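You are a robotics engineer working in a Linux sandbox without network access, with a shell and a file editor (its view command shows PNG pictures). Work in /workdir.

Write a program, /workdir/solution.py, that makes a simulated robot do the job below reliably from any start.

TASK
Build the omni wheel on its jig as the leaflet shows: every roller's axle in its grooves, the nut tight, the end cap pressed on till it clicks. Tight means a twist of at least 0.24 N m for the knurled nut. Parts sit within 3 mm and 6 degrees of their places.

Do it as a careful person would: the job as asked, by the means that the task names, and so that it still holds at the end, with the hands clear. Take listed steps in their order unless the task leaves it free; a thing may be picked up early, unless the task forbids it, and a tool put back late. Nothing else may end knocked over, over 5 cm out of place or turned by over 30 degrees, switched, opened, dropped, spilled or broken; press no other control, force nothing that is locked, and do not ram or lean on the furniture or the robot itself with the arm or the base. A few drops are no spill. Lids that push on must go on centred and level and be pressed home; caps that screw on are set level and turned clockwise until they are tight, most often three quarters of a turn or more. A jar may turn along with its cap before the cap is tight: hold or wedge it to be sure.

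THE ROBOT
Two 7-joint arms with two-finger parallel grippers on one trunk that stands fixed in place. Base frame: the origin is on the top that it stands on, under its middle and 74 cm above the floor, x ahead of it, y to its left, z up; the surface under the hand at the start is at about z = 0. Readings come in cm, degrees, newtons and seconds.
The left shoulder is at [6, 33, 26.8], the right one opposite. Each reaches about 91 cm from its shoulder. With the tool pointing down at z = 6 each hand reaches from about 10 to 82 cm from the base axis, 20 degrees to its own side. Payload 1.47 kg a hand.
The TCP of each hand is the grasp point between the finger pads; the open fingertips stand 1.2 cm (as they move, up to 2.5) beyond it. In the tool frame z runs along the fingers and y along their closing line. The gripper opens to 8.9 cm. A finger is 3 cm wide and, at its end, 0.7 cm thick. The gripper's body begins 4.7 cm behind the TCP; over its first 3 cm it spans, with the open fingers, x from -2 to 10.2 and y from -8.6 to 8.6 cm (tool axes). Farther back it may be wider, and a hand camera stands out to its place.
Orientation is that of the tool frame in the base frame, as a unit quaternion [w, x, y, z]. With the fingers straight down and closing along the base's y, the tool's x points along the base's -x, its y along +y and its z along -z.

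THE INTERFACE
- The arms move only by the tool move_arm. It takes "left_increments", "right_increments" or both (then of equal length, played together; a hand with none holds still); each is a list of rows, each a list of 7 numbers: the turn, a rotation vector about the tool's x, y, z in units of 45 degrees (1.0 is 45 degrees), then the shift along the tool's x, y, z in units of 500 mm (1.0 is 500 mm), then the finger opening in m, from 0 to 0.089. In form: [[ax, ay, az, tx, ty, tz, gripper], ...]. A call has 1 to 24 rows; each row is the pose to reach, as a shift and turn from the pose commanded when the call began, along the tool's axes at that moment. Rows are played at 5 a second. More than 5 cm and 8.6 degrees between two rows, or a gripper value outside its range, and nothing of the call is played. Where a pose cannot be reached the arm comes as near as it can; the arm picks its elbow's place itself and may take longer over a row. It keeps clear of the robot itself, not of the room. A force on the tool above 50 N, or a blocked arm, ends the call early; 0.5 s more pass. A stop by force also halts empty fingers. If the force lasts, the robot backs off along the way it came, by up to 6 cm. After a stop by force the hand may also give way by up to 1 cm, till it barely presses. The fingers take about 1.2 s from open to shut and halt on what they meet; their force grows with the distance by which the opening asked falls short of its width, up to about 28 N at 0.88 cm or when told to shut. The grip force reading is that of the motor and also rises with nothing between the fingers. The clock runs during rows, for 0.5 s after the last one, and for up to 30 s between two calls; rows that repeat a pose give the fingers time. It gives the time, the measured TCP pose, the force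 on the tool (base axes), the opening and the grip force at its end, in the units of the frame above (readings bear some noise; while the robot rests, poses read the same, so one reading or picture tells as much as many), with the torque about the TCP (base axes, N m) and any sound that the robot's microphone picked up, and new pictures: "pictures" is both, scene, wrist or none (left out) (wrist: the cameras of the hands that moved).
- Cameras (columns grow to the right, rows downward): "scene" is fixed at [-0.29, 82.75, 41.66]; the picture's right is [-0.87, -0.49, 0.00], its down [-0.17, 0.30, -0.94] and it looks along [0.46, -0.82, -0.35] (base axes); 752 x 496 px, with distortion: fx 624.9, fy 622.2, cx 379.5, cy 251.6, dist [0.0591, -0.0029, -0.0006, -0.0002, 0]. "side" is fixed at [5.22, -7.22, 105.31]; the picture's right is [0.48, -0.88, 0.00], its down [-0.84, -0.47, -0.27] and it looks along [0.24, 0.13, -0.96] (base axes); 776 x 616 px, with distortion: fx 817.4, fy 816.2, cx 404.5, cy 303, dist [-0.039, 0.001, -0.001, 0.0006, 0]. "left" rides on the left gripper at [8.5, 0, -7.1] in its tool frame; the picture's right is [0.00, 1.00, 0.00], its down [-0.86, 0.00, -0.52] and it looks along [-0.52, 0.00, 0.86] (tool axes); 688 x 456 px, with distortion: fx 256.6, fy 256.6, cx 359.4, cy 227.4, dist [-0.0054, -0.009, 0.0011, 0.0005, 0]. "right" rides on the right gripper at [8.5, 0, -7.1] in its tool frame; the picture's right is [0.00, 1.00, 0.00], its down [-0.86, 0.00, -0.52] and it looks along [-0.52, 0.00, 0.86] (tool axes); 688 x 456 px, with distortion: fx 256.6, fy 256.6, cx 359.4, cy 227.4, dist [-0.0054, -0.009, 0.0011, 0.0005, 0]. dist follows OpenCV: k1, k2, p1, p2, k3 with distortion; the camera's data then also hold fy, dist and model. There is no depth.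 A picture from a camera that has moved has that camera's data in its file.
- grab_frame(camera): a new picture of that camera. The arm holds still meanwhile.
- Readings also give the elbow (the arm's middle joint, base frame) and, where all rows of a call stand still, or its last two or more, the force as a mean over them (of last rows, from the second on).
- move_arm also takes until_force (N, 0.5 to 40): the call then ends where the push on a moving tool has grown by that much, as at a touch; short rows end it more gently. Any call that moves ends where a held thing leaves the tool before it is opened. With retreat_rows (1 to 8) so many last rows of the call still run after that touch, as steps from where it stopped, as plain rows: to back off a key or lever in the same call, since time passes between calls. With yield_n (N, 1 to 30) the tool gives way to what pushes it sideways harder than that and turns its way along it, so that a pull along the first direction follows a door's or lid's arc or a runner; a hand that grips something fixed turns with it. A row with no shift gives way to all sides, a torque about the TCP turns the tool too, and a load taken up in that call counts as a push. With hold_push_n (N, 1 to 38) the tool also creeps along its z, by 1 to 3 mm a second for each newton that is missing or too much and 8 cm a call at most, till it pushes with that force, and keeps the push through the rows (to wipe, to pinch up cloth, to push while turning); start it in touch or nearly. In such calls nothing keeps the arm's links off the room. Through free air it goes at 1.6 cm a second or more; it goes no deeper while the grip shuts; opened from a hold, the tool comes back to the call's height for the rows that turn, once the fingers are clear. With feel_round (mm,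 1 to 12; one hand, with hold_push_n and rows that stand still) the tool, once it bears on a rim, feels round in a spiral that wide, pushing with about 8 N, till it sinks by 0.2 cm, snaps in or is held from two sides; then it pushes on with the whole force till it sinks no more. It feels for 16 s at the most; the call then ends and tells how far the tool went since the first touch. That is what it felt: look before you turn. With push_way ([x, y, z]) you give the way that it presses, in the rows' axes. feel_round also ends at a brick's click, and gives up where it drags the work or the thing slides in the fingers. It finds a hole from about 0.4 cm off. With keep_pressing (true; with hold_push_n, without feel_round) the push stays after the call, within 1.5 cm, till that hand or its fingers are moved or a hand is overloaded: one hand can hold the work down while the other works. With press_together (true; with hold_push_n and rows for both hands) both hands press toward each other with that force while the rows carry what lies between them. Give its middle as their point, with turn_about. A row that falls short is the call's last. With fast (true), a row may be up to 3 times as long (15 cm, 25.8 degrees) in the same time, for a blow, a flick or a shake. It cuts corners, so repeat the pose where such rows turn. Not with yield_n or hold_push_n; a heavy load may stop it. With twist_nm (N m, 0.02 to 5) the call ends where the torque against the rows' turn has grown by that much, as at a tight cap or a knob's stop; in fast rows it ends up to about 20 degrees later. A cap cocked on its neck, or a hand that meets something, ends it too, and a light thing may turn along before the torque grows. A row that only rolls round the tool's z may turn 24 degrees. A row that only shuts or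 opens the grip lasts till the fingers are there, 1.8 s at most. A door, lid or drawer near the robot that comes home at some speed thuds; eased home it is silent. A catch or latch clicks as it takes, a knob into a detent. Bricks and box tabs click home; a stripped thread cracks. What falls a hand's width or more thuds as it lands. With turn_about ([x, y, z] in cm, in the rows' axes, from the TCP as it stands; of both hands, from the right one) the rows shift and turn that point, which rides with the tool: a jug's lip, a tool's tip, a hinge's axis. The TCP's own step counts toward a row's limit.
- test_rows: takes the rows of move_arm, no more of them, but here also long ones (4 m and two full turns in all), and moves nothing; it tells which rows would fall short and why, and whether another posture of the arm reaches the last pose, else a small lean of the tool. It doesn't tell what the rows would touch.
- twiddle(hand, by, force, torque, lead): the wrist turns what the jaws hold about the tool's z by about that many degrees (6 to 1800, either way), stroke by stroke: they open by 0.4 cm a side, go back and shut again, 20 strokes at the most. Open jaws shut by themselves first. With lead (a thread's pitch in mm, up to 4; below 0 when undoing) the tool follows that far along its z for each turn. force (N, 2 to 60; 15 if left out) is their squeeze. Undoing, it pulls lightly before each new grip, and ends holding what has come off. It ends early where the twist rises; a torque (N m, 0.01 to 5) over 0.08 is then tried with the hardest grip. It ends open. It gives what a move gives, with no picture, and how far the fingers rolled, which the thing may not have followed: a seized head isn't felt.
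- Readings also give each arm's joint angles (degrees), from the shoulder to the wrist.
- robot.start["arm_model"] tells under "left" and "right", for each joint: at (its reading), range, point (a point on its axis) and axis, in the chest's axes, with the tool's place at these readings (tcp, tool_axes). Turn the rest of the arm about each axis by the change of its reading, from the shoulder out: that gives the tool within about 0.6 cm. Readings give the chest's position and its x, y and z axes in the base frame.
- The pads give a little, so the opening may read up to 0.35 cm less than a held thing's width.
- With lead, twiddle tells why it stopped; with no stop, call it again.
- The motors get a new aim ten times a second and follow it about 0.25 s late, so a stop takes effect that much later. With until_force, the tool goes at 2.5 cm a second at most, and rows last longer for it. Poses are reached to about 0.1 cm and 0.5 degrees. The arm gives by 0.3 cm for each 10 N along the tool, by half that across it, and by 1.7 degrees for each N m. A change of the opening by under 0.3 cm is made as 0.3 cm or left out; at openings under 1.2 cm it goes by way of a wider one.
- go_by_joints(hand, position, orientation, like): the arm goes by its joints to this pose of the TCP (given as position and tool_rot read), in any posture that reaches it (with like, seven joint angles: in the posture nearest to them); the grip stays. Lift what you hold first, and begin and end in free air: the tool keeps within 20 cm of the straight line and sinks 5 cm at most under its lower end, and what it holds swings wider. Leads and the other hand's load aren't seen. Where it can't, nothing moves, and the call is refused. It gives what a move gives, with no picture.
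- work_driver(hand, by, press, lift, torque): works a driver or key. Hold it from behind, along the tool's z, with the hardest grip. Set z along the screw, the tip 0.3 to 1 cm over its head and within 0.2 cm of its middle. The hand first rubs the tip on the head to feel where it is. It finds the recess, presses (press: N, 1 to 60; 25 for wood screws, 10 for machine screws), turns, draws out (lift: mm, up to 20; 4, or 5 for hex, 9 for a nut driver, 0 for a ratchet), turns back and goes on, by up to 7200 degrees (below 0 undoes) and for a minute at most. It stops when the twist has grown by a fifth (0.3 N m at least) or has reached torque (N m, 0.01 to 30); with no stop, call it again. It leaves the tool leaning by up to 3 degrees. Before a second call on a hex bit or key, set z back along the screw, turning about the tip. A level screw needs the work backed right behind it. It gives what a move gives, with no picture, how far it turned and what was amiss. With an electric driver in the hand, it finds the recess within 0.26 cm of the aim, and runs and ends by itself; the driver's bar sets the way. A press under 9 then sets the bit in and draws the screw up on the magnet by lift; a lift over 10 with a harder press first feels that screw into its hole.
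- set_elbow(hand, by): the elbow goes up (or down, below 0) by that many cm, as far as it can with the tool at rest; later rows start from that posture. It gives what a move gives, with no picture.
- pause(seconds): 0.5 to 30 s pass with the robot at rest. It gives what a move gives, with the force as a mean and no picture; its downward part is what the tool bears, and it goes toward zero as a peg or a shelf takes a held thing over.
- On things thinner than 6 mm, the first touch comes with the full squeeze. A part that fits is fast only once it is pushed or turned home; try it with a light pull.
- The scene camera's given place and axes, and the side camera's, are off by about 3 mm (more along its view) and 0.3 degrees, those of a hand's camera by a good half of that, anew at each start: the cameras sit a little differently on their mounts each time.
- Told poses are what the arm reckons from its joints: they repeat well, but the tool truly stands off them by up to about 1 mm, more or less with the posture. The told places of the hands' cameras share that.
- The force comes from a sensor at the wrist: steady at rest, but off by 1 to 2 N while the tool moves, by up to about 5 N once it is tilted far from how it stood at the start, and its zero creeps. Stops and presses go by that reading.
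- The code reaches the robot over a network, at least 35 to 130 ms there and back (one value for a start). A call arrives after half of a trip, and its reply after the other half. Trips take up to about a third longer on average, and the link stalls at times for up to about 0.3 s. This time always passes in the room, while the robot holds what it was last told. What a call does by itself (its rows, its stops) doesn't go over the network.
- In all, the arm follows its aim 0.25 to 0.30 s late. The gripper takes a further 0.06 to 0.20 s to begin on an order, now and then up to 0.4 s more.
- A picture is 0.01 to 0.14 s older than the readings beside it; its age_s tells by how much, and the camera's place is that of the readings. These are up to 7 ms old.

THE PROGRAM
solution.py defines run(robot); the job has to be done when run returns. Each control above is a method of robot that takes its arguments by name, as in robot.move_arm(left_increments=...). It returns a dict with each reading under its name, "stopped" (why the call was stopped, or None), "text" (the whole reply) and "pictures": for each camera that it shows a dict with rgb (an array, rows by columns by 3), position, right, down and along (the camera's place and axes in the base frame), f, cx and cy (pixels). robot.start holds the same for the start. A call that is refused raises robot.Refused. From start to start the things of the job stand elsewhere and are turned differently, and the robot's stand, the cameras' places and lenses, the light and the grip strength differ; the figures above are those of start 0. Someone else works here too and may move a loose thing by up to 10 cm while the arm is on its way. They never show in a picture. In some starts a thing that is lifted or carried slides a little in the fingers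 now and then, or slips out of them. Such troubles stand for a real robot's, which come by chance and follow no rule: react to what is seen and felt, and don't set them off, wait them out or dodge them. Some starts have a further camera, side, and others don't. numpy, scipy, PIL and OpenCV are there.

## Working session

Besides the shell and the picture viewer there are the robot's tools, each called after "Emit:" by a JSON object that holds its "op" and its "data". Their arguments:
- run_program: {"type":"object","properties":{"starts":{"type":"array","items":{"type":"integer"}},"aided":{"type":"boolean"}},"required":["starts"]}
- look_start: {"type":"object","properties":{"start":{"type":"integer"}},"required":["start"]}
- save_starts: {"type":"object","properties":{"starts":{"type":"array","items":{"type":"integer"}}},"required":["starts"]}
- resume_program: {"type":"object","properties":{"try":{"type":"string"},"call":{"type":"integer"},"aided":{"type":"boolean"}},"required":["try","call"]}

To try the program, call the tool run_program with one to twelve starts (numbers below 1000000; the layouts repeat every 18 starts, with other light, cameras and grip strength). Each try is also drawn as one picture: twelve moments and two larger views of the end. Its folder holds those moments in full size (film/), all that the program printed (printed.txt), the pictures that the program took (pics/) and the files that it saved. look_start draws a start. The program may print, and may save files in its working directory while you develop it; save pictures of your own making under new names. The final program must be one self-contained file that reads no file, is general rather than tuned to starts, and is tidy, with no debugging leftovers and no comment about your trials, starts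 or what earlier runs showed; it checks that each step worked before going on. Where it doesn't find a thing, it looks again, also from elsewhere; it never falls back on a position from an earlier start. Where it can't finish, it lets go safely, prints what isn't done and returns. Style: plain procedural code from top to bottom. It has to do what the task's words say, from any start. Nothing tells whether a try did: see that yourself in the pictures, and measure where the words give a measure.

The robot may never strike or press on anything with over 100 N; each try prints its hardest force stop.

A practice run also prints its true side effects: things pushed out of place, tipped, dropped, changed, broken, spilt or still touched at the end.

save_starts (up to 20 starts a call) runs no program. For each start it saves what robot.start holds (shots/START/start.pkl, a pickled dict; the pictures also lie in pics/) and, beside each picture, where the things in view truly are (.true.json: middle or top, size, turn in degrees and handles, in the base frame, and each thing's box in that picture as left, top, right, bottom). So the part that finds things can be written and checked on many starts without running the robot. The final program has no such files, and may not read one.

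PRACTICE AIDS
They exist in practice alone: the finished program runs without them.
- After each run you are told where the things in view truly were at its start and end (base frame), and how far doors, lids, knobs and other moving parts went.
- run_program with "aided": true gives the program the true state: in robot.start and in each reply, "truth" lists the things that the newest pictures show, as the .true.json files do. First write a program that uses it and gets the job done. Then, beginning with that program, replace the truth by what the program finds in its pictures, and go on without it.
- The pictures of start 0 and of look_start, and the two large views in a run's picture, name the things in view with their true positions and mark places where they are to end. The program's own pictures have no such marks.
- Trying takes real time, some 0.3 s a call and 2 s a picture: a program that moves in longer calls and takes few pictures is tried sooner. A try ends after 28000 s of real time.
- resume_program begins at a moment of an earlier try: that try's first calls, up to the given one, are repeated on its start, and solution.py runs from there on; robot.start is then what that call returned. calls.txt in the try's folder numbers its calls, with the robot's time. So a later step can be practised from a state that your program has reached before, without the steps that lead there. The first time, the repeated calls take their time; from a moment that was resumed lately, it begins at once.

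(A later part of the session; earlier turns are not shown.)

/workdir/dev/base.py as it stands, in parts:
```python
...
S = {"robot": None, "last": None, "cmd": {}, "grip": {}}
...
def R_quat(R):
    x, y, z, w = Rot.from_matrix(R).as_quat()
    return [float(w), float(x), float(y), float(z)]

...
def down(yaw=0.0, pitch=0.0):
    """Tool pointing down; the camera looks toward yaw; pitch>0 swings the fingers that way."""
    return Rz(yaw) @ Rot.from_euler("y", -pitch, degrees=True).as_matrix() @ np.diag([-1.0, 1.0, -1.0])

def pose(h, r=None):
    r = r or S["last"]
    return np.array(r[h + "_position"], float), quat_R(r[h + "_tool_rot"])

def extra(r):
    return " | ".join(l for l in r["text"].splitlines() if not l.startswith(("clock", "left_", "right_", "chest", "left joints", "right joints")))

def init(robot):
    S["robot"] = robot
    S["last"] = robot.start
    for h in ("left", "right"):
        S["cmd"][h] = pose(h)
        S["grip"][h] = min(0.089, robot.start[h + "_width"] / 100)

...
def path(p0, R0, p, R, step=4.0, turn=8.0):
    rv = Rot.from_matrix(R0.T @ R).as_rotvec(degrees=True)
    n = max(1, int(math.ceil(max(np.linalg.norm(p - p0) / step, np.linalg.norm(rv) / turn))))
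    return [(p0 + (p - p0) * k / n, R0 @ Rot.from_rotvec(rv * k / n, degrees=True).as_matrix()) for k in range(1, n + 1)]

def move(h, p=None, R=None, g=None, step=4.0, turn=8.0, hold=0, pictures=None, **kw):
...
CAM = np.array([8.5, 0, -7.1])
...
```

View /workdir/pics/a.png

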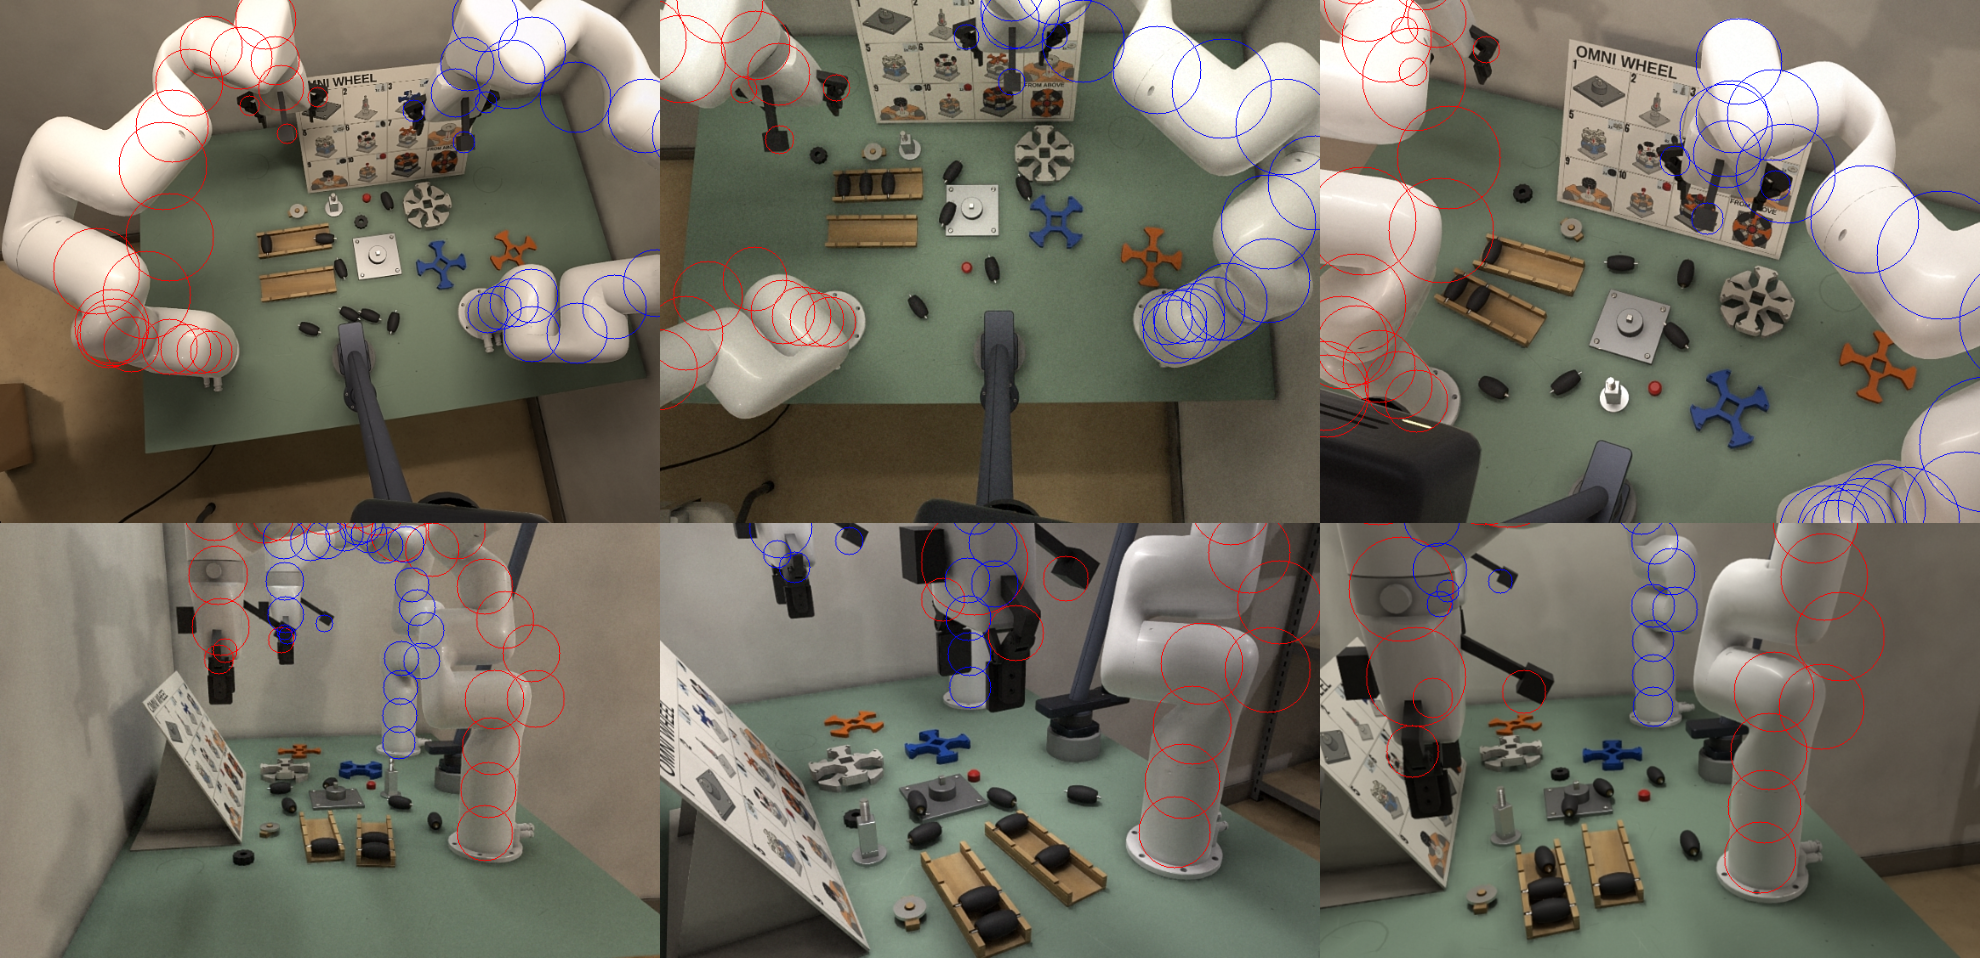

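```bash
cd /workdir; cat > dev/kin.py <<'EOF'
ARM = {}
ROOM = {"jig": np.array([29.5, 5.5])}
# link, place at zero joint angles from the shoulder (right arm; the left is its mirror), radius
LINK_BALLS = np.array([
    [1, 0, 7, 0, 5.2], [1, 0, 7, 8, 5.2], [1, 0, 3.5, 13, 5], [1, 0, 0, 18, 5], [2, 2, 0, 24, 5], [2, 5.25, 0, 29.3, 5.2],
    [3, 5.25, -8, 29.3, 5.5], [3, 1.5, -7.5, 35, 5.2], [3, -2.5, -4, 41, 4.8], [3, -2.5, 0, 46, 4.5],
    [4, -2.5, -1, 52, 4.3], [4, -2.5, -5, 58, 4], [4, -2.5, -6, 63.5, 4.3],
    [5, -2.5, 0, 63.5, 4.3], [5, -10.1, 0, 62, 4.5], [5, -10.1, 0, 68, 4.3]])
TOOL_BALLS = np.array([[0, 0, -14, 4.3], [0, 0, -8.5, 4.0], [8.7, 0, -8, 2.3], [5.5, 0, -10.5, 1.5], [-4, 0, -11, 2.3],
                       [0, 4.5, -5, 2.2], [0, -4.5, -5, 2.2], [0, 2.5, -0.5, 2], [0, -2.5, -0.5, 2]])
RADII = np.concatenate([LINK_BALLS[:, 4], TOOL_BALLS[:, 3]])

def load_arms(start):
    chest = np.array(start["chest position"], float)
    axes = np.array(start["chest axes"], float).T
    for h, m in start["arm_model"].items():
        ax = np.array(m["axis"]) @ axes.T
        ARM[h] = {"at": np.array(m["at"]), "range": np.array(m["range"]),
                  "point": np.array(m["point"]) @ axes.T + chest, "axis": ax / np.linalg.norm(ax, axis=1)[:, None],
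                  "tcp": axes @ m["tcp"] + chest, "tool": axes @ np.array(m["tool_axes"]).T}
        pts, axs, tcp, R = forward(h, np.zeros(7))[:4]
        ARM[h].update(at=np.zeros(7), point=pts[0], axis=axs[0], tcp=tcp[0], tool=R[0])
        ARM[h]["balls"] = pts[0, 0] + LINK_BALLS[:, 1:4] * [1, 1 if h == "right" else -1, 1]

def forward(h, q):
    """Joint points, joint axes, TCP, tool axes and link turns for postures q (n x 7)."""
    m = ARM[h]
    q = np.atleast_2d(q)
    n = len(q)
    R, t = np.tile(np.eye(3), (n, 1, 1)), np.zeros((n, 3))
    pts, axs, Rs = np.empty((n, 7, 3)), np.empty((n, 7, 3)), np.empty((n, 7, 3, 3))
    for i in range(7):
        p, a = m["point"][i], m["axis"][i]
        pts[:, i], axs[:, i] = R @ p + t, R @ a
        K = np.array([[0, -a[2], a[1]], [a[2], 0, -a[0]], [-a[1], a[0], 0]])
        th = np.radians(q[:, i] - m["at"][i])[:, None, None]
        R = Rs[:, i] = R @ (np.eye(3) + np.sin(th) * K + (1 - np.cos(th)) * (K @ K))
        t = pts[:, i] - R @ p
    return pts, axs, R @ m["tcp"] + t, R @ m["tool"], Rs

def solve(h, q, p, R, rounds=40):
    """Postures near q (n x 7) that reach the pose, and what each misses it by."""
    q = np.atleast_2d(q).astype(float)
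    lo, hi = ARM[h]["range"].T
    for k in range(rounds + 1):
        pts, axs, tcp, Rt = forward(h, q)[:4]
        err = np.hstack([(p - tcp) / 30, Rot.from_matrix(R @ Rt.transpose(0, 2, 1)).as_rotvec()])
        miss = np.linalg.norm(err, axis=1)
        if k == rounds or miss.max() < 1e-4:
            return q, miss
        J = np.concatenate([np.cross(axs, tcp[:, None] - pts) / 30, axs], 2)
        dq = np.degrees(J @ np.linalg.solve(J.transpose(0, 2, 1) @ J + 1e-3 * np.eye(6), err[..., None]))[..., 0]
        q = np.clip(q + dq * np.minimum(1, 25 / (np.abs(dq).max(1, keepdims=True) + 1e-9)), lo, hi)

def balls(h, q):
    pts, _, tcp, R, Rs = forward(h, q)
    k = LINK_BALLS[:, 0].astype(int)
    arm = pts[:, k] + np.einsum("nkij,kj->nki", Rs[:, k], ARM[h]["balls"] - ARM[h]["point"][k])
    return np.concatenate([arm, tcp[:, None] + TOOL_BALLS[:, :3] @ R.transpose(0, 2, 1)], 1)

def seg_dist(P, a, b):
    a, b = np.array(a, float), np.array(b, float)
    t = np.clip((P - a) @ (b - a) / ((b - a) @ (b - a)), 0, 1)
    return np.linalg.norm(P - a - t[..., None] * (b - a), axis=-1)

def clearance(h, q):
    B = balls(h, q)
    jx, jy = ROOM["jig"]
    n = len(LINK_BALLS)
    d = np.minimum(B[..., 1] - (jy - 60), jx + 40 - B[..., 0])
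    board = np.maximum((jx + 19.3 - B[..., 0]) * 0.81 + B[..., 2] * 0.587, np.maximum(np.abs(B[..., 1] - jy) - 24, B[..., 2] - 27))
    d = np.minimum(d, board + 1.5)
    d = np.minimum(d, seg_dist(B, [-1, 0, 5], [4, 0, 7]) - 4)
    d = np.minimum(d, seg_dist(B, [0, 0, 8], [-20, 0, 80]) - 2.5)
    d[:, :n] = np.minimum(d[:, :n], B[:, :n, 2] - 11)
    for side in ARM:
        s = ARM[side]["point"][0]
        k = 0 if side != h else 8
        d[:, k:] = np.minimum(d[:, k:], seg_dist(B[:, k:], s - [0, 0, 27], s) - 5.2)
    o = "left" if h == "right" else "right"
    O = balls(o, S["last"][o + "_joint angles"])[0]
    d = np.minimum(d, (np.linalg.norm(B[:, :, None] - O, axis=-1) - RADII).min(2) - 1.5)
    d[:, 12:] = np.minimum(d[:, 12:], (np.linalg.norm(B[:, 12:, None] - B[:, None, :4], axis=-1) - RADII[:4]).min(2))
    return (d - RADII).min(1)

def postures(h, p, R):
    s = ARM[h]["point"][0]
    sg = 1 if h == "right" else -1
    az = sg * math.degrees(math.atan2(p[1] - s[1], p[0] - s[0]))
    seeds = [[az + a, j2, -a * k, 130, -a * 0.3, 70, j7] for a in range(-100, 101, 20) for j2, k in ((-20, 1), (20, 1), (-50, 0.7)) for j7 in (-120, 0, 120)]
    q, miss = solve(h, np.array([S["last"][h + "_joint angles"]] + seeds), p, R)
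    q = q[miss < 1e-3]
    if not len(q):
        return q, np.zeros(0)
    lo, hi = ARM[h]["range"].T
    room = np.minimum(q - lo, hi - q)
    c = clearance(h, q)
    cost = (np.maximum(0, 15 - room) ** 2).sum(1) / 10 + np.maximum(0, 5 - c) ** 2 * 3 + 1000 * (c < 0.5)
    cost += (np.abs(q[:, 2]) + np.abs(q[:, 4])) / 20 + np.abs(q - S["last"][h + "_joint angles"]).sum(1) / 50
    o = np.argsort(cost)
    return q[o], cost[o]

def travel(h, p, R):
    p = np.array(p, float)
    q0 = np.array(S["last"][h + "_joint angles"])
    qs, cost = postures(h, p, R)
    for q, c in list(zip(qs, cost))[:30]:
        way = q0 + np.linspace(0, 1, 15)[:, None] * (q - q0)
        cl = clearance(h, way)
        if c > 900 or cl.min() < min(1.0, cl[0] - 0.1):
            continue
        t0 = S["last"]["clock"]
        try:
            r = S["last"] = S["robot"].go_by_joints(hand=h, position=[float(v) for v in p], orientation=R_quat(R), like=[float(v) for v in q])
        except S["robot"].Refused as e:
            print("refused", e, q.round())
            continue
        S["cmd"][h] = (p, R)
        print("   travel", h, p.round(1), "cost %.0f" % c, "clear %.1f" % cl.min(), "dq", np.abs(q - r[h + "_joint angles"]).max().round(1), "dp", (pose(h)[0] - p).round(2), "t %.1f" % (r["clock"] - t0), q.round(), extra(r))
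        return True
    print("   NO WAY", h, p, len(qs), cost[:3])
    return False

def view(h, target, dist, yaw, pitch, name, up=0.0, g=None, high=16):
    R = down(yaw, pitch)
    a = math.radians(31.2 - up)
    p = np.array(target) - dist * (R @ np.array([-math.sin(a), 0, math.cos(a)])) - R @ CAM
    p0 = S["cmd"][h][0]
    if p0[2] < high - 0.1:
        move(h, [p0[0], p0[1], high])
    if not travel(h, [p[0], p[1], max(p[2], high)], R):
        return
    move(h, p, R, g=g, hold=1)
    r = S["robot"].grab_frame(camera=h)
    pickle.dump({"pic": r["pictures"][h], "last": {k: v for k, v in S["last"].items() if k != "pictures"}, "hand": h}, open(name + ".pkl", "wb"))
EOF
cat > dev/e2.py <<'EOF'
def run(robot):
    init(robot); load_arms(robot.start)
    T = {t["name"]: np.array(t["centre"]) for t in robot.start["truth"]}
    travel("left", [30, 45, 30], down(0))
    jig = np.array([29.5, 5.5, 2.0])
    def views(h, name, c, specs):
        for i, (d, yaw, pitch, up) in enumerate(specs):
            view(h, c, d, yaw, pitch, "%s_%d" % (name, i), up=up, g=8.9)
    sp = [(12.5, 0, 0, 28), (14, 0, 0, 10), (14, -45, 0, 10), (14, -90, 0, 10), (16, 0, 20, 15), (16, -60, 20, 15)]
    views("right", "outer", T["outer spider"], sp)
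    views("right", "inner", T["inner spider"], [(13, 90, 0, 28), (15, 90, 0, 10), (15, 135, 0, 10), (15, 180, 0, 10), (16, 180, 25, 20), (16, -135, 25, 20)])
    views("right", "middle", T["middle spider"], [(14, 0, 0, 28), (15, 0, 0, 15), (15, 45, 0, 15), (15, 90, 0, 15), (17, 90, 25, 25), (17, 45, 25, 25), (17, 70, 40, 35)])
    views("right", "jig", jig, [(14, 0, 0, 28), (15, 0, 0, 15), (15, 45, 0, 15), (15, 90, 0, 15), (17, 90, 25, 25), (17, 45, 25, 25)])
    move("right", S["cmd"]["right"][0] + [0, 0, 10])
    travel("right", [35, -35, 30], down(0))
    views("left", "nut", T["knurled nut"], [(11, 0, 0, 28), (13, 0, 0, 15), (13, -45, 20, 20), (15, -45, 35, 30)])
    views("left", "washer", T["clamp washer"], [(11, 0, 0, 28), (13, 0, 0, 15), (13, -45, 20, 20), (15, -90, 35, 30)])
    views("left", "cap", T["end cap"], [(13, -90, 0, 28), (14, -90, 0, 15), (15, -90, 20, 20)])
    views("left", "roller", np.array([22.0, 21.7, 2.0]), [(12, -90, 0, 28), (14, -90, 0, 15), (15, 180, 30, 25), (15, -90, 30, 25)])
    views("left", "hub", T["drive hub"], [(17, -90, 0, 28), (19, 180, 0, 20), (19, -135, 10, 20), (19, -160, 35, 35), (19, 160, 35, 35)])
    move("left", S["cmd"]["left"][0] + [0, 0, 12])
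    # the left camera looks at the right gripper
    travel("left", [35, 35, 35], down(0))
    for k, yaw in enumerate((0, 90)):
        travel("right", [35, -12, 25], down(yaw))
        for j, g in enumerate((8.9, 4.5, 2.0, 0)):
            move("right", g=g, hold=8)
            view("left", [35, -12, 31], 24, -90, 35, "grip_%d%d" % (k, j), up=-10, g=8.9)
EOF
cat dev/base.py dev/kin.py dev/e2.py > solution.py
```

```text
(no output)
```

Emit:
{"op": "run_program", "data": {"starts": [2], "aided": true}}

```text
start 2: the program ran to its end; ended at 284 s after 247 calls; force stops 1, the hardest at 50 N; side effects: none; picture: runs/004_start2/film.png
truly, at the start (base frame, cm): drive hub middle [12.4, 20.0, 4.5], turned -24.0 degrees; inner spider middle [16.0, -11.0, 0.8], turned -34.0 degrees; middle spider middle [40.5, -9.5, 1.5], turned -90.0 degrees; outer spider middle [24.8, -33.1, 0.5], turned -27.0 degrees; clamp washer middle [42.6, 22.9, 1.2], turned -81.0 degrees; roller middle [33.7, 2.5, 2.2], turned 106.0 degrees; roller middle [42.8, 10.9, 1.4], turned -169.0 degrees; roller middle [15.7, 12.5, 1.4], turned 72.0 degrees; roller middle [22.0, 21.7, 2.0], turned -87.0 degrees; roller middle [38.1, 14.1, 1.4], turned 58.0 degrees; roller middle [34.8, 30.3, 2.0], turned -98.0 degrees; roller middle [25.4, 9.8, 2.2], turned 147.0 degrees; roller middle [33.6, 21.2, 2.0], turned -98.0 degrees; knurled nut middle [43.0, 35.2, 0.7], turned -97.0 degrees; end cap middle [39.7, 2.6, 0.8], turned -81.0 degrees; leaflet middle [58.4, 5.5, 13.3], turned -90.0 degrees
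truly, at the end (base frame, cm): drive hub middle [12.4, 20.0, 4.5], turned -24.0 degrees; inner spider middle [16.0, -11.0, 0.8], turned -34.0 degrees; middle spider middle [40.5, -9.5, 1.5], turned -90.0 degrees; outer spider middle [24.8, -33.1, 0.5], turned -27.0 degrees; clamp washer middle [42.6, 22.9, 1.2], turned -81.0 degrees; roller middle [33.7, 2.5, 2.2], turned 106.0 degrees; roller middle [42.8, 10.9, 1.4], turned -169.0 degrees; roller middle [15.7, 12.5, 1.4], turned 72.0 degrees; roller middle [22.0, 21.7, 2.0], turned -87.0 degrees; roller middle [38.1, 14.1, 1.4], turned 58.0 degrees; roller middle [34.8, 30.3, 2.0], turned -98.0 degrees; roller middle [25.4, 9.8, 2.2], turned 147.0 degrees; roller middle [33.6, 21.2, 2.0], turned -98.0 degrees; knurled nut middle [43.0, 35.2, 0.7], turned -97.0 degrees; end cap middle [39.7, 2.6, 0.8], turned -81.0 degrees; leaflet middle [58.4, 5.5, 13.3], turned -90.0 degrees
 press of base, trunk or arm so far: 148 N | stops so far: 6, the hardest at 50 N
   travel left [35.   0.3 35.8] cost 2 clear 4.8 dq 1.8 dp [ 0.04 -0.    0.04] t 0.9 [ 37. -25.  -0. 130.  33.  57. 113.] hardest press of base, trunk or arm so far: 148 N | stops so far: 6, the hardest at 50 N
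   TEXT: hardest press of base, trunk or arm so far: 148 N | stops so far: 6, the hardest at 50 N
   TEXT: hardest press of base, trunk or arm so far: 148 N | stops so far: 6, the hardest at 50 N
   travel left [35.   0.3 35.8] cost 2 clear 4.8 dq 1.8 dp [ 0.04 -0.    0.04] t 0.9 [ 37. -25.  -0. 130.  33.  57. 113.] hardest press of base, trunk or arm so far: 148 N | stops so far: 6, the hardest at 50 N
   TEXT: hardest press of base, trunk or arm so far: 148 N | stops so far: 6, the hardest at 50 N
   NO WAY right [ 35. -12.  25.] 66 [16.07853333 16.09485958 16.15771782]
   TEXT: hardest press of base, trunk or arm so far: 148 N | stops so far: 6, the hardest at 50 N
   travel left [35.   0.3 35.8] cost 2 clear 4.8 dq 1.8 dp [ 0.04 -0.    0.04] t 0.8 [ 37. -25.  -0. 130.  33.  57. 113.] hardest press of base, trunk or arm so far: 148 N | stops so far: 6, the hardest at 50 N
   TEXT: hardest press of base, trunk or arm so far: 148 N | stops so far: 6, the hardest at 50 N
   TEXT: hardest press of base, trunk or arm so far: 148 N | stops so far: 6, the hardest at 50 N
   travel left [35.   0.3 35.8] cost 2 clear 4.8 dq 1.8 dp [ 0.04 -0.    0.04] t 0.9 [ 37. -25.  -0. 130.  33.  57. 113.] hardest press of base, trunk or arm so far: 148 N | stops so far: 6, the hardest at 50 N
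   TEXT: hardest press of base, trunk or arm so far: 148 N | stops so far: 6, the hardest at 50 N
   TEXT: hardest press of base, trunk or arm so far: 148 N | stops so far: 6, the hardest at 50 N
   travel left [35.   0.3 35.8] cost 2 clear 4.8 dq 1.8 dp [ 0.04 -0.    0.04] t 0.8 [ 37. -25.  -0. 130.  33.  57. 113.] hardest press of base, trunk or arm so far: 148 N | stops so far: 6, the hardest at 50 N
   TEXT: hardest press of base, trunk or arm so far: 148 N | stops so far: 6, the hardest at 50 N
   TEXT: hardest press of base, trunk or arm so far: 148 N | stops so far: 6, the hardest at 50 N
   travel left [35.   0.3 35.8] cost 2 clear 4.8 dq 1.8 dp [ 0.04 -0.    0.04] t 0.8 [ 37. -25.  -0. 130.  33.  57. 113.] hardest press of base, trunk or arm so far: 148 N | stops so far: 6, the hardest at 50 N
   TEXT: hardest press of base, trunk or arm so far: 148 N | stops so far: 6, the hardest at 50 N
```

```bash
cd /workdir; sed -e 's/hardest press of base, trunk or arm so far/HP/; s/the hardest at//' runs/004_start2/printed.txt | grep -v '^   TEXT: HP' | cut -c1-300 | head -90
```

```text
   travel left [30. 45. 30.] cost 6 clear 10.6 dq 1.0 dp [ 0.09 -0.04 -0.02] t 2.4 [  47.  -68.  -40.  137.  -38.  102. -160.] 
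   travel right [ 32.6 -33.1  16. ] cost 13 clear 6.6 dq 1.1 dp [-0.    0.02 -0.05] t 6.7 [-29. -42.  29. 161.  22.  60. 161.] 
   travel right [ 28.2 -33.1  16. ] cost 3 clear 5.1 dq 0.2 dp [-0.02 -0.03 -0.02] t 1.2 [-26. -55.  25. 167.  23.  67. 160.] 
   travel right [ 27.2 -35.5  16. ] cost 9 clear 5.0 dq 2.4 dp [-0.    0.04 -0.04] t 6.7 [  -9.  -54.    3.  169.    2.   65. -144.] 
   travel right [ 24.8 -36.5  16. ] cost 5 clear 7.3 dq 1.0 dp [ 0.01 -0.   -0.03] t 1.6 [ -12.  -62.    2.  172.    2.   70. -102.] 
   TEXT: the right forearm leant on something, up to 109 N | HP: 83 N | stops so far: 1 | stopped in row 1 (right hand): the arm was blocked (forearm on something outside); the commanded pose is now the measured one
stopped: stopped in row 1 (right hand): the arm was blocked (forearm on something outside); the commanded pose is now the measured one
   NO WAY right [ 25.76603961 -33.1         16.        ] 0 []
   travel right [ 25.3 -33.9  16. ] cost 19 clear 0.9 dq 0.8 dp [-0.   -0.04 -0.06] t 1.6 [   8.  -74.   14.  178.   -6.   69. -106.] HP: 83 N | stops so far: 1
   TEXT: the right forearm leant on something, up to 188 N | HP: 148 N | stops so far: 2 | stopped in row 2 (right hand): the arm was blocked (forearm on something outside); the commanded pose is now the measured one
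stopped: stopped in row 2 (right hand): the arm was blocked (forearm on something outside); the commanded pose is now the measured one
   TEXT: the right forearm leant on something, up to 64 N | HP: 148 N | stops so far: 3 | stopped in row 1 (right hand): the arm was blocked (forearm on something outside); the commanded pose is now the measured one
stopped: stopped in row 1 (right hand): the arm was blocked (forearm on something outside); the commanded pose is now the measured one
   travel right [16.  -3.2 16. ] cost 11 clear -1.1 dq 218.8 dp [  9.36 -30.22  -0.52] t 1.9 [ 41. -29.  30. 153.  17.  54. 147.] the right forearm leant on something, up to 35 N | HP: 148 N | stops so far: 4 | stopped (right hand): the arm was blocked (forearm on something outside); the commanded p
   TEXT: the right forearm leant on something, up to 47 N | HP: 148 N | stops so far: 5 | stopped in row 1 (right hand): the arm was blocked (forearm on something outside); the commanded pose is now the measured one
stopped: stopped in row 1 (right hand): the arm was blocked (forearm on something outside); the commanded pose is now the measured one
   travel right [16.  -7.9 16. ] cost 10 clear -0.0 dq 1.1 dp [-0.02 -0.02  0.02] t 4.9 [ 35. -43.  33. 160.  25.  61. 137.] HP: 148 N | stops so far: 5
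   travel right [13.8 -8.8 16. ] cost 6 clear 4.7 dq 0.3 dp [ 0.02  0.01 -0.03] t 1.8 [ 31. -52.  40. 161.  33.  67.  89.] HP: 148 N | stops so far: 5
   travel right [ 12.9 -11.   16. ] cost 6 clear 4.4 dq 0.5 dp [-0.    0.02  0.03] t 1.9 [ 24. -66.  45. 164.  41.  78.  36.] HP: 148 N | stops so far: 5
   travel right [ 14.7 -11.   16. ] cost 3 clear 0.8 dq 0.5 dp [-0.02 -0.01 -0.06] t 1.3 [ 39. -31.  11. 156.  25.  74.  36.] HP: 148 N | stops so far: 5
   travel right [ 15.1 -11.9  16. ] cost 2 clear 4.8 dq 2.0 dp [0.04 0.02 0.  ] t 1.3 [ 60. -22.   0. 149.   7.  77.  12.] HP: 148 N | stops so far: 5
   travel right [48.2 -9.5 16. ] cost 6 clear 7.0 dq 1.1 dp [ 0.   -0.02  0.  ] t 4.0 [  29.    7.   -0.  120.    0.   53. -151.] HP: 148 N | stops so far: 5
   travel right [44.8 -9.5 16. ] cost 0 clear 9.7 dq 2.5 dp [ 0.01 -0.04  0.04] t 0.9 [  31.    2.    1.  127.   -0.   51. -149.] HP: 148 N | stops so far: 5
   travel right [43.6 -6.4 16. ] cost 14 clear 8.6 dq 2.8 dp [-0.04 -0.01 -0.04] t 6.9 [108.  11. -75. 125.  13.  53. 161.] HP: 148 N | stops so far: 5
   travel right [40.5 -5.2 16. ] cost 4 clear 10.6 dq 16.1 dp [-0.03 -0.05  0.08] t 2.3 [ 39.  -0.  -0. 129.  -0.  51. 129.] HP: 148 N | stops so far: 5
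   travel right [40.5 -7.6 16. ] cost 5 clear 8.3 dq 0.6 dp [-0.02 -0.02  0.  ] t 1.5 [ 43.  -9. -14. 143.  33.  38.  94.] HP: 148 N | stops so far: 5
   travel right [41.8 -8.2 16. ] cost 3 clear 8.3 dq 1.8 dp [0.05 0.03 0.  ] t 2.1 [ 38. -13.  -3. 153.  14.  16. 157.] HP: 148 N | stops so far: 5
   travel right [40.9 -8.5 16. ] cost 7 clear 8.0 dq 0.5 dp [ 0.01  0.03 -0.05] t 2.4 [ 31. -14.  -1. 153.  71.  26.  78.] HP: 148 N | stops so far: 5
   travel right [37.2  5.5 16. ] cost 8 clear 8.0 dq 3.2 dp [-0.03 -0.01  0.03] t 4.9 [  51.    9.    0.  117.   -0.   53. -129.] HP: 148 N | stops so far: 5
   travel right [33.8  5.5 16. ] cost 1 clear 10.6 dq 6.5 dp [-0.01 -0.01 -0.04] t 1.0 [  54.    6.    0.  122.   -0.   52. -126.] HP: 148 N | stops so far: 5
   travel right [32.6  8.6 16. ] cost 5 clear 10.6 dq 0.8 dp [ 0.01  0.07 -0.02] t 1.6 [  25.   10.   34.  118.   -7.   54. -162.] HP: 148 N | stops so far: 5
   travel right [29.5  9.8 16. ] cost 8 clear 10.6 dq 3.2 dp [-0.    0.   -0.03] t 6.9 [ 61.   8.  -0. 119.   0.  53. 151.] HP: 148 N | stops so far: 5
   travel right [29.5  7.4 16. ] cost 4 clear 10.6 dq 3.3 dp [0.03 0.01 0.02] t 1.5 [ 57.  -6.   0. 142.  32.  25. 120.] HP: 148 N | stops so far: 5
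   travel right [30.8  6.8 16. ] cost 8 clear 10.6 dq 4.7 dp [-0.01 -0.01 -0.01] t 6.1 [  55.   -6.    4.  146.  -18.   17. -151.] HP: 148 N | stops so far: 5
   travel right [ 35. -35.  30.] cost 12 clear 7.0 dq 1.1 dp [ 0.02  0.01 -0.01] t 7.0 [-33. -41.  21. 137.  14.  82. 161.] HP: 148 N | stops so far: 5
   travel left [50.9 35.2 16. ] cost 10 clear 7.5 dq 1.4 dp [-0.05  0.    0.02] t 2.6 [  93.  -26.  -90.  126.  -31.   58. -159.] HP: 148 N | stops so far: 5
   travel left [47.9 35.2 16. ] cost 6 clear 7.6 dq 0.3 dp [-0.02  0.    0.01] t 1.1 [  81.  -27.  -79.  132.  -32.   58. -158.] HP: 148 N | stops so far: 5
   travel left [45.6 32.6 16. ] cost 11 clear 8.9 dq 4.8 dp [ 0.01 -0.02 -0.03] t 6.4 [ 40. -23. -46. 151.  -2.  32. 131.] HP: 148 N | stops so far: 5
   travel left [44.5 33.7 16. ] cost 4 clear 10.5 dq 4.2 dp [-0.02  0.01  0.03] t 1.1 [ 42. -35. -57. 160.   3.  22. 118.] HP: 148 N | stops so far: 5
   travel left [50.5 22.9 16. ] cost 15 clear 7.3 dq 12.8 dp [-0.01 -0.03  0.02] t 6.3 [  11.    2.    2.  126.   -0.   52. -167.] HP: 148 N | stops so far: 5
stopped: stopped in row 4 (left hand): the force on the tool passed its limit at 50 N (the readings are from after the stop); the commanded pose is now the measured one
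   travel left [47.5 22.9 16. ] cost 4 clear 7.9 dq 0.3 dp [-0.03 -0.05 -0.02] t 1.0 [  23.   -3.   -9.  132.   -1.   51. -166.] HP: 148 N | stops so far: 6,  50 N
   travel left [45.2 20.3 16. ] cost 9 clear 8.9 dq 2.5 dp [-0.03 -0.02 -0.04] t 6.7 [ 20. -15.  -4. 151.  19.  28. 135.] HP: 148 N | stops so far: 6,  50 N
   travel left [42.6 20.7 16. ] cost 5 clear 10.6 dq 0.4 dp [-0.03 -0.04 -0.01] t 2.2 [  5. -10.  -3. 145.  45.  54.  62.] HP: 148 N | stops so far: 6,  50 N
   travel left [39.7 -5.2 16. ] cost 4 clear 10.6 dq 0.3 dp [ 0.   -0.02 -0.06] t 2.3 [ 50.  12.  -1. 114.   0.  54. 138.] HP: 148 N | stops so far: 6,  50 N
   travel left [39.7 -2.  16. ] cost 0 clear 10.6 dq 1.1 dp [-0.04 -0.03 -0.03] t 1.0 [ 47.   7.  -1. 120.   0.  53. 136.] HP: 148 N | stops so far: 6,  50 N
   travel left [39.7 -0.  16. ] cost 3 clear 10.6 dq 1.4 dp [ 0.01 -0.   -0.01] t 1.4 [ 41.  -2.  -1. 135.  26.  36. 110.] HP: 148 N | stops so far: 6,  50 N
   travel left [22.  13.9 16. ] cost 3 clear 10.6 dq 2.6 dp [ 0.03 -0.03  0.03] t 1.7 [ 49. -42.   1. 164.   1.  58. 139.] HP: 148 N | stops so far: 6,  50 N
   travel left [22.  17.1 16. ] cost 1 clear 10.1 dq 2.2 dp [-0.02 -0.04  0.  ] t 0.9 [ 45. -50.  -1. 167.  -1.  62. 135.] HP: 148 N | stops so far: 6,  50 N
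   travel left [19.9 21.7 16. ] cost 5 clear 9.3 dq 0.4 dp [ 0.01 -0.05 -0.02] t 3.0 [ 27. -31.  -3. 156.  11.  82.  21.] HP: 148 N | stops so far: 6,  50 N
   travel left [22.  19.6 16. ] cost 33 clear 4.3 dq 3.8 dp [-0.03 -0.01 -0.02] t 3.0 [ 48. -94. -54. 180. -34.  72. 136.] HP: 148 N | stops so far: 6,  50 N
   travel left [12.4 12.4 16. ] cost 6 clear -5.3 dq 3.1 dp [-0.01 -0.04  0.  ] t 2.2 [ 69. -53.   3. 169.   3.  64. 160.] HP: 148 N | stops so far: 6,  50 N
refused it found no way there; nothing moved [124. -98. -31. 175. -32. 102. 121.]
refused it found no way there; nothing moved [123. -98. -31. 175. -32. 102. 121.]
refused it found no way there; nothing moved [120. -96. -29. 176. -30. 100. 118.]
refused it found no way there; nothing moved [117. -94. -28. 176. -28.  98. 115.]
refused it found no way there; nothing moved [117. -94. -27. 176. -28.  98. 115.]
refused it found no way there; nothing moved [ 83. -86.   0. 178.   0.  88.  83.]
refused it found no way there; nothing moved [ 82. -86.   1. 178.   1.  89.  82.]
refused it found no way there; nothing moved [ 82. -86.   1. 178.   1.  89.  82.]
refused it found no way there; nothing moved [116. -94. -27. 176. -27.  97. 114.]
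refused it found no way there; nothing moved [ 50. -94.  27. 176.  27.  97.  52.]
refused it found no way there; nothing moved [115. -94. -26. 176. -27.  97. 114.]
refused it found no way there; nothing moved [ 77. -87.   6. 178.   6.  89.  77.]
refused it found no way there; nothing moved [115. -93. -26. 176. -26.  97. 113.]
refused it found no way there; nothing moved [ 52. -93.  26. 176.  26.  96.  53.]
refused it found no way there; nothing moved [ 74. -87.   8. 178.   8.  89.  75.]
refused it found no way there; nothing moved [ 74. -87.   8. 178.   8.  89.  74.]
refused it found no way there; nothing moved [ 73. -87.   9. 178.   9.  89.  73.]
refused it found no way there; nothing moved [ 72. -87.  10. 178.  10.  89.  73.]
refused it found no way there; nothing moved [ 55. -92.  24. 177.  24.  95.  56.]
refused it found no way there; nothing moved [ 55. -92.  23. 177.  23.  95.  57.]
refused it found no way there; nothing moved [ 71. -87.  11. 178.  11.  90.  71.]
refused it found no way there; nothing moved [ 67. -88.  14. 177.  14.  91.  67.]
refused it found no way there; nothing moved [ 87. -87.  -4. 178.  -4.  89.  87.]
refused it found no way there; nothing moved [ 68. -88.  14. 178.  14.  90.  68.]
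refused it found no way there; nothing moved [ 58. -91.  21. 177.  21.  94.  59.]
refused it found no way there; nothing moved [ 59. -91.  21. 177.  21.  93.  60.]
refused it found no way there; nothing moved [ 64. -89.  17. 177.  17.  92.  64.]
refused it found no way there; nothing moved [ 60. -90.  20. 177.  20.  93.  61.]
refused it found no way there; nothing moved [ 60. -90.  20. 177.  20.  93.  61.]
refused it found no way there; nothing moved [ 60. -90.  20. 177.  20.  93.  61.]
   NO WAY left [ 7.59045267 20.         16.03814795] 66 [58.77288781 58.79893845 59.15430914]
   travel left [10.5 18.1 16.7] cost 19 clear 3.9 dq 1.1 dp [-0.04 -0.02  0.03] t 4.1 [ 60. -82.  -2. 177.   8.  82. 104.] HP: 148 N | stops so far: 6,  50 N
refused it found no way there; nothing moved [ 55. -63. -27. 167.   7.  89.  64.]
refused it found no way there; nothing moved [ 54. -62. -26. 167.   8.  89.  63.]
refused it found no way there; nothing moved [ 60. -66. -32. 167.   4.  88.  69.]
refused it found no way there; nothing moved [ 52. -61. -25. 167.   9.  89.  61.]
refused it found no way there; nothing moved [ 61. -66. -33. 167.   3.  88.  69.]
refused it found no way there; nothing moved [ 51. -61. -24. 167.  10.  89.  61.]
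```

View /workdir/runs/004_start2/film.png

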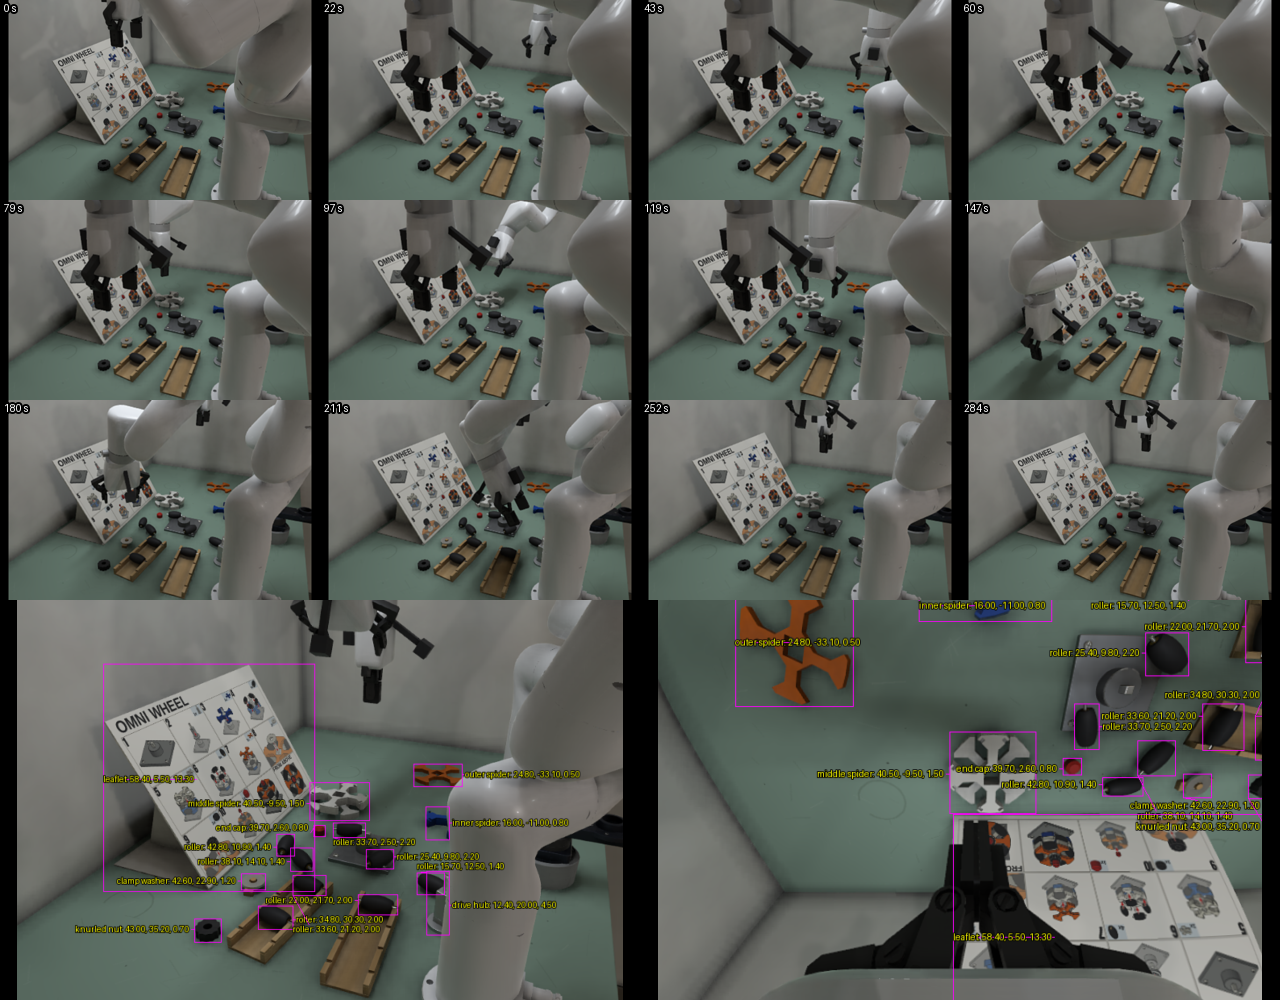

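```bash
cd /workdir; cat > dev/k4.py <<'EOF'
exec(open('dev/base.py').read());exec(open('dev/kin.py').read())
np.set_printoptions(precision=1,suppress=True,linewidth=150)
s=pickle.load(open('shots/2/start.pkl','rb'));load_arms(s);S['last']=s
for n in ('outer_0','outer_1','outer_2','outer_3','outer_5','inner_0'):
    l=pickle.load(open(f'runs/004_start2/{n}.pkl','rb'))['last'];q=l['right_joint angles']
    B=balls('right',q)[0]
    print(n,q,l['right_position'],l['right_force'],'miny',(B[:,1]-RADII).min(),'minx',(B[:,0]-RADII).min(),clearance('right',q),extra(l)[:60]);print(B[5:14].tolist() and B[5:14].round().astype(int).tolist())
for q in ([19.5, -36.2, -28.3, 176.5, -26.2, 39.3, -163.1],[23.5, -38.2, -32.0, 177.2, -30.4, 40.8, -172.9],[38.3, -34.7, -25.0, 175.4, -24.4, 38.1, -173.8]):
    B=balls('right',q)[0]
    print(q,'miny',(B[:,1]-RADII).min(),'minx',(B[:,0]-RADII).min(),clearance('right',q));print(B[5:14].round().astype(int).tolist())
EOF
python3 dev/k4.py; sed -e 's/hardest press of base, trunk or arm so far/HP/; s/the hardest at//' runs/004_start2/printed.txt | grep -v '^   TEXT: HP' | grep -v refused| cut -c1-300 | tail -18
```

```text
outer_0 [-32.2, -23.8, 38.8, 168.4, 27.0, 33.7, 160.9] [32.59, -33.13, 5.88] [0.0, -0.3, 0.2] miny -40.563231118647074 minx -5.330358299527108 [7.] 
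[[1, -26, 55], [1, -34, 57], [8, -33, 54], [14, -30, 50], [16, -27, 45], [19, -29, 40], [21, -34, 35], [23, -36, 31], [25, -31, 31]]
outer_1 [-24.3, -37.8, 34.2, 176.0, 31.4, 41.2, 159.0] [28.17, -33.11, 6.48] [0.0, -0.3, 0.4] miny -40.22847350628943 minx -11.235140512163476 [3.9] 
[[-6, -24, 53], [-6, -32, 55], [1, -32, 53], [7, -29, 50], [10, -26, 44], [14, -29, 40], [16, -34, 35], [19, -36, 31], [21, -30, 31]]
outer_2 [-6.3, -37.4, -0.7, 179.2, -0.7, 38.2, -141.1] [27.11, -35.5, 6.49] [-0.1, -0.3, 0.1] miny -44.988738864798194 minx -14.03052012750276 [4.8] 
[[-8, -32, 53], [-9, -39, 53], [-2, -40, 51], [5, -37, 49], [9, -33, 45], [12, -35, 40], [16, -39, 36], [19, -41, 31], [20, -35, 31]]
outer_3 [12.9, -66.4, -24.3, 171.5, -23.3, 74.3, -80.4] [24.59, -36.92, 15.79] [0.1, -0.3, 0.2] miny -53.551570291357365 minx -23.03287545398072 [0.9] the right forearm leant on something, up to 109 N | hardest 
[[-18, -41, 43], [-18, -48, 40], [-11, -48, 42], [-4, -45, 45], [0, -41, 45], [6, -41, 44], [13, -44, 42], [18, -44, 40], [17, -38, 41]]
outer_5 [20.6, -71.5, -4.1, 181.1, -25.6, 69.3, -89.7] [25.09, -34.73, 13.63] [0.0, -0.4, 0.1] miny -55.560309819660006 minx -23.532284408764475 [-1.1] the right forearm leant on something, up to 188 N | hardest 
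[[-18, -43, 41], [-16, -50, 41], [-10, -48, 42], [-4, -42, 44], [-1, -37, 43], [5, -35, 41], [12, -37, 40], [17, -36, 39], [14, -31, 37]]
inner_0 [19.8, -68.5, 1.6, 177.4, -20.3, 70.5, -73.0] [25.33, -33.79, 15.46] [-0.3, -0.4, 0.0] miny -54.42635574041688 minx -23.099819490062615 [0.1] the right forearm leant on something, up to 47 N | hardest p
[[-18, -41, 42], [-15, -49, 43], [-9, -46, 44], [-4, -40, 46], [-1, -35, 44], [5, -34, 43], [12, -35, 42], [17, -34, 41], [15, -29, 39]]
[19.5, -36.2, -28.3, 176.5, -26.2, 39.3, -163.1] miny -53.017890769357635 minx -12.024682259410952 [1.5]
[[-6, -40, 53], [-7, -48, 51], [0, -47, 49], [7, -43, 47], [10, -39, 45], [14, -38, 40], [19, -41, 35], [23, -41, 31], [21, -35, 31]]
[23.5, -38.2, -32.0, 177.2, -30.4, 40.8, -172.9] miny -54.4108328329811 minx -12.174598079658367 [0.1]
[[-6, -41, 53], [-7, -49, 50], [0, -48, 48], [7, -44, 47], [10, -39, 44], [14, -39, 40], [19, -41, 35], [23, -41, 31], [21, -35, 31]]
[38.3, -34.7, -25.0, 175.4, -24.4, 38.1, -173.8] miny -55.55195920377586 minx -8.040282784198762 [-1.1]
[[-3, -43, 54], [0, -50, 52], [5, -47, 50], [11, -41, 48], [12, -36, 45], [16, -34, 40], [21, -35, 36], [25, -34, 32], [21, -29, 32]]
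   travel left [19.9 21.7 16. ] cost 5 clear 9.3 dq 0.4 dp [ 0.01 -0.05 -0.02] t 3.0 [ 27. -31.  -3. 156.  11.  82.  21.] HP: 148 N | stops so far: 6,  50 N
   travel left [22.  19.6 16. ] cost 33 clear 4.3 dq 3.8 dp [-0.03 -0.01 -0.02] t 3.0 [ 48. -94. -54. 180. -34.  72. 136.] HP: 148 N | stops so far: 6,  50 N
   travel left [12.4 12.4 16. ] cost 6 clear -5.3 dq 3.1 dp [-0.01 -0.04  0.  ] t 2.2 [ 69. -53.   3. 169.   3.  64. 160.] HP: 148 N | stops so far: 6,  50 N
   NO WAY left [ 7.59045267 20.         16.03814795] 66 [58.77288781 58.79893845 59.15430914]
   travel left [10.5 18.1 16.7] cost 19 clear 3.9 dq 1.1 dp [-0.04 -0.02  0.03] t 4.1 [ 60. -82.  -2. 177.   8.  82. 104.] HP: 148 N | stops so far: 6,  50 N
   travel left [11.3 19.6 19.8] cost 16 clear 2.8 dq 2.3 dp [ 0.02  0.02 -0.02] t 2.8 [ 41. -58. -15. 166.  15.  91.  53.] HP: 148 N | stops so far: 6,  50 N
   travel left [11.3 20.4 19.8] cost 2 clear 3.0 dq 1.3 dp [-0.03  0.01  0.03] t 1.5 [ 45. -40.  -2. 157.  12.  96.  22.] HP: 148 N | stops so far: 6,  50 N
   travel left [35. 35. 35.] cost 7 clear 6.1 dq 0.3 dp [0.   0.01 0.  ] t 3.4 [-35. -40.  20. 129.  13.  89. 161.] HP: 148 N | stops so far: 6,  50 N
   travel right [ 35. -12.  25.] cost 9 clear 5.6 dq 0.9 dp [-0.01 -0.03  0.01] t 6.8 [  37.  -23.   -1.  135.   -0.   67. -144.] HP: 148 N | stops so far: 6,  50 N
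   travel left [35.   0.3 35.8] cost 6 clear 4.7 dq 1.7 dp [ 0.03 -0.05  0.05] t 2.2 [ 37. -25.  -0. 130.  33.  57. 113.] HP: 148 N | stops so far: 6,  50 N
   travel left [35.   0.3 35.8] cost 2 clear 4.8 dq 1.8 dp [ 0.04 -0.    0.04] t 0.8 [ 37. -25.  -0. 130.  33.  57. 113.] HP: 148 N | stops so far: 6,  50 N
   travel left [35.   0.3 35.8] cost 2 clear 4.8 dq 1.8 dp [ 0.04 -0.    0.04] t 0.9 [ 37. -25.  -0. 130.  33.  57. 113.] HP: 148 N | stops so far: 6,  50 N
   travel left [35.   0.3 35.8] cost 2 clear 4.8 dq 1.8 dp [ 0.04 -0.    0.04] t 0.9 [ 37. -25.  -0. 130.  33.  57. 113.] HP: 148 N | stops so far: 6,  50 N
   NO WAY right [ 35. -12.  25.] 66 [16.07853333 16.09485958 16.15771782]
   travel left [35.   0.3 35.8] cost 2 clear 4.8 dq 1.8 dp [ 0.04 -0.    0.04] t 0.8 [ 37. -25.  -0. 130.  33.  57. 113.] HP: 148 N | stops so far: 6,  50 N
   travel left [35.   0.3 35.8] cost 2 clear 4.8 dq 1.8 dp [ 0.04 -0.    0.04] t 0.9 [ 37. -25.  -0. 130.  33.  57. 113.] HP: 148 N | stops so far: 6,  50 N
   travel left [35.   0.3 35.8] cost 2 clear 4.8 dq 1.8 dp [ 0.04 -0.    0.04] t 0.8 [ 37. -25.  -0. 130.  33.  57. 113.] HP: 148 N | stops so far: 6,  50 N
   travel left [35.   0.3 35.8] cost 2 clear 4.8 dq 1.8 dp [ 0.04 -0.    0.04] t 0.8 [ 37. -25.  -0. 130.  33.  57. 113.] HP: 148 N | stops so far: 6,  50 N
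```

```bash
cd /workdir; cat > dev/sheet.py <<'EOF'
import sys,cv2,numpy as np,pickle,os
d=sys.argv[1];names=sys.argv[2].split(',');cols=int(sys.argv[3]) if len(sys.argv)>3 else 3
crop=[int(v) for v in sys.argv[4].split(',')] if len(sys.argv)>4 else [0,0,688,456]
sc=float(sys.argv[5]) if len(sys.argv)>5 else 1
ims=[]
for n in names:
    p=f'{d}/{n}.pkl'
    if not os.path.exists(p): continue
    im=pickle.load(open(p,'rb'))['pic']['rgb'][...,::-1]
    im=(255*(im/255.)**0.7).astype(np.uint8)
    im=cv2.resize(im[crop[1]:crop[3],crop[0]:crop[2]],None,fx=sc,fy=sc,interpolation=cv2.INTER_CUBIC)
    cv2.putText(im,n,(5,20),0,.6,(0,255,255),1);ims.append(im)
while len(ims)%cols: ims.append(ims[0]*0)
cv2.imwrite('pics/a.png',np.vstack([np.hstack(ims[k:k+cols]) for k in range(0,len(ims),cols)]))
EOF
python3 dev/sheet.py runs/004_start2 middle_0,middle_1,middle_2,middle_4,middle_5,middle_6 3 190,0,530,330 1.9; cp pics/a.png pics/b.png;python3 dev/sheet.py runs/004_start2 inner_1,inner_2,inner_4,outer_0,outer_1,outer_2 3 190,0,530,330 1.9
```

```text
(no output)
```

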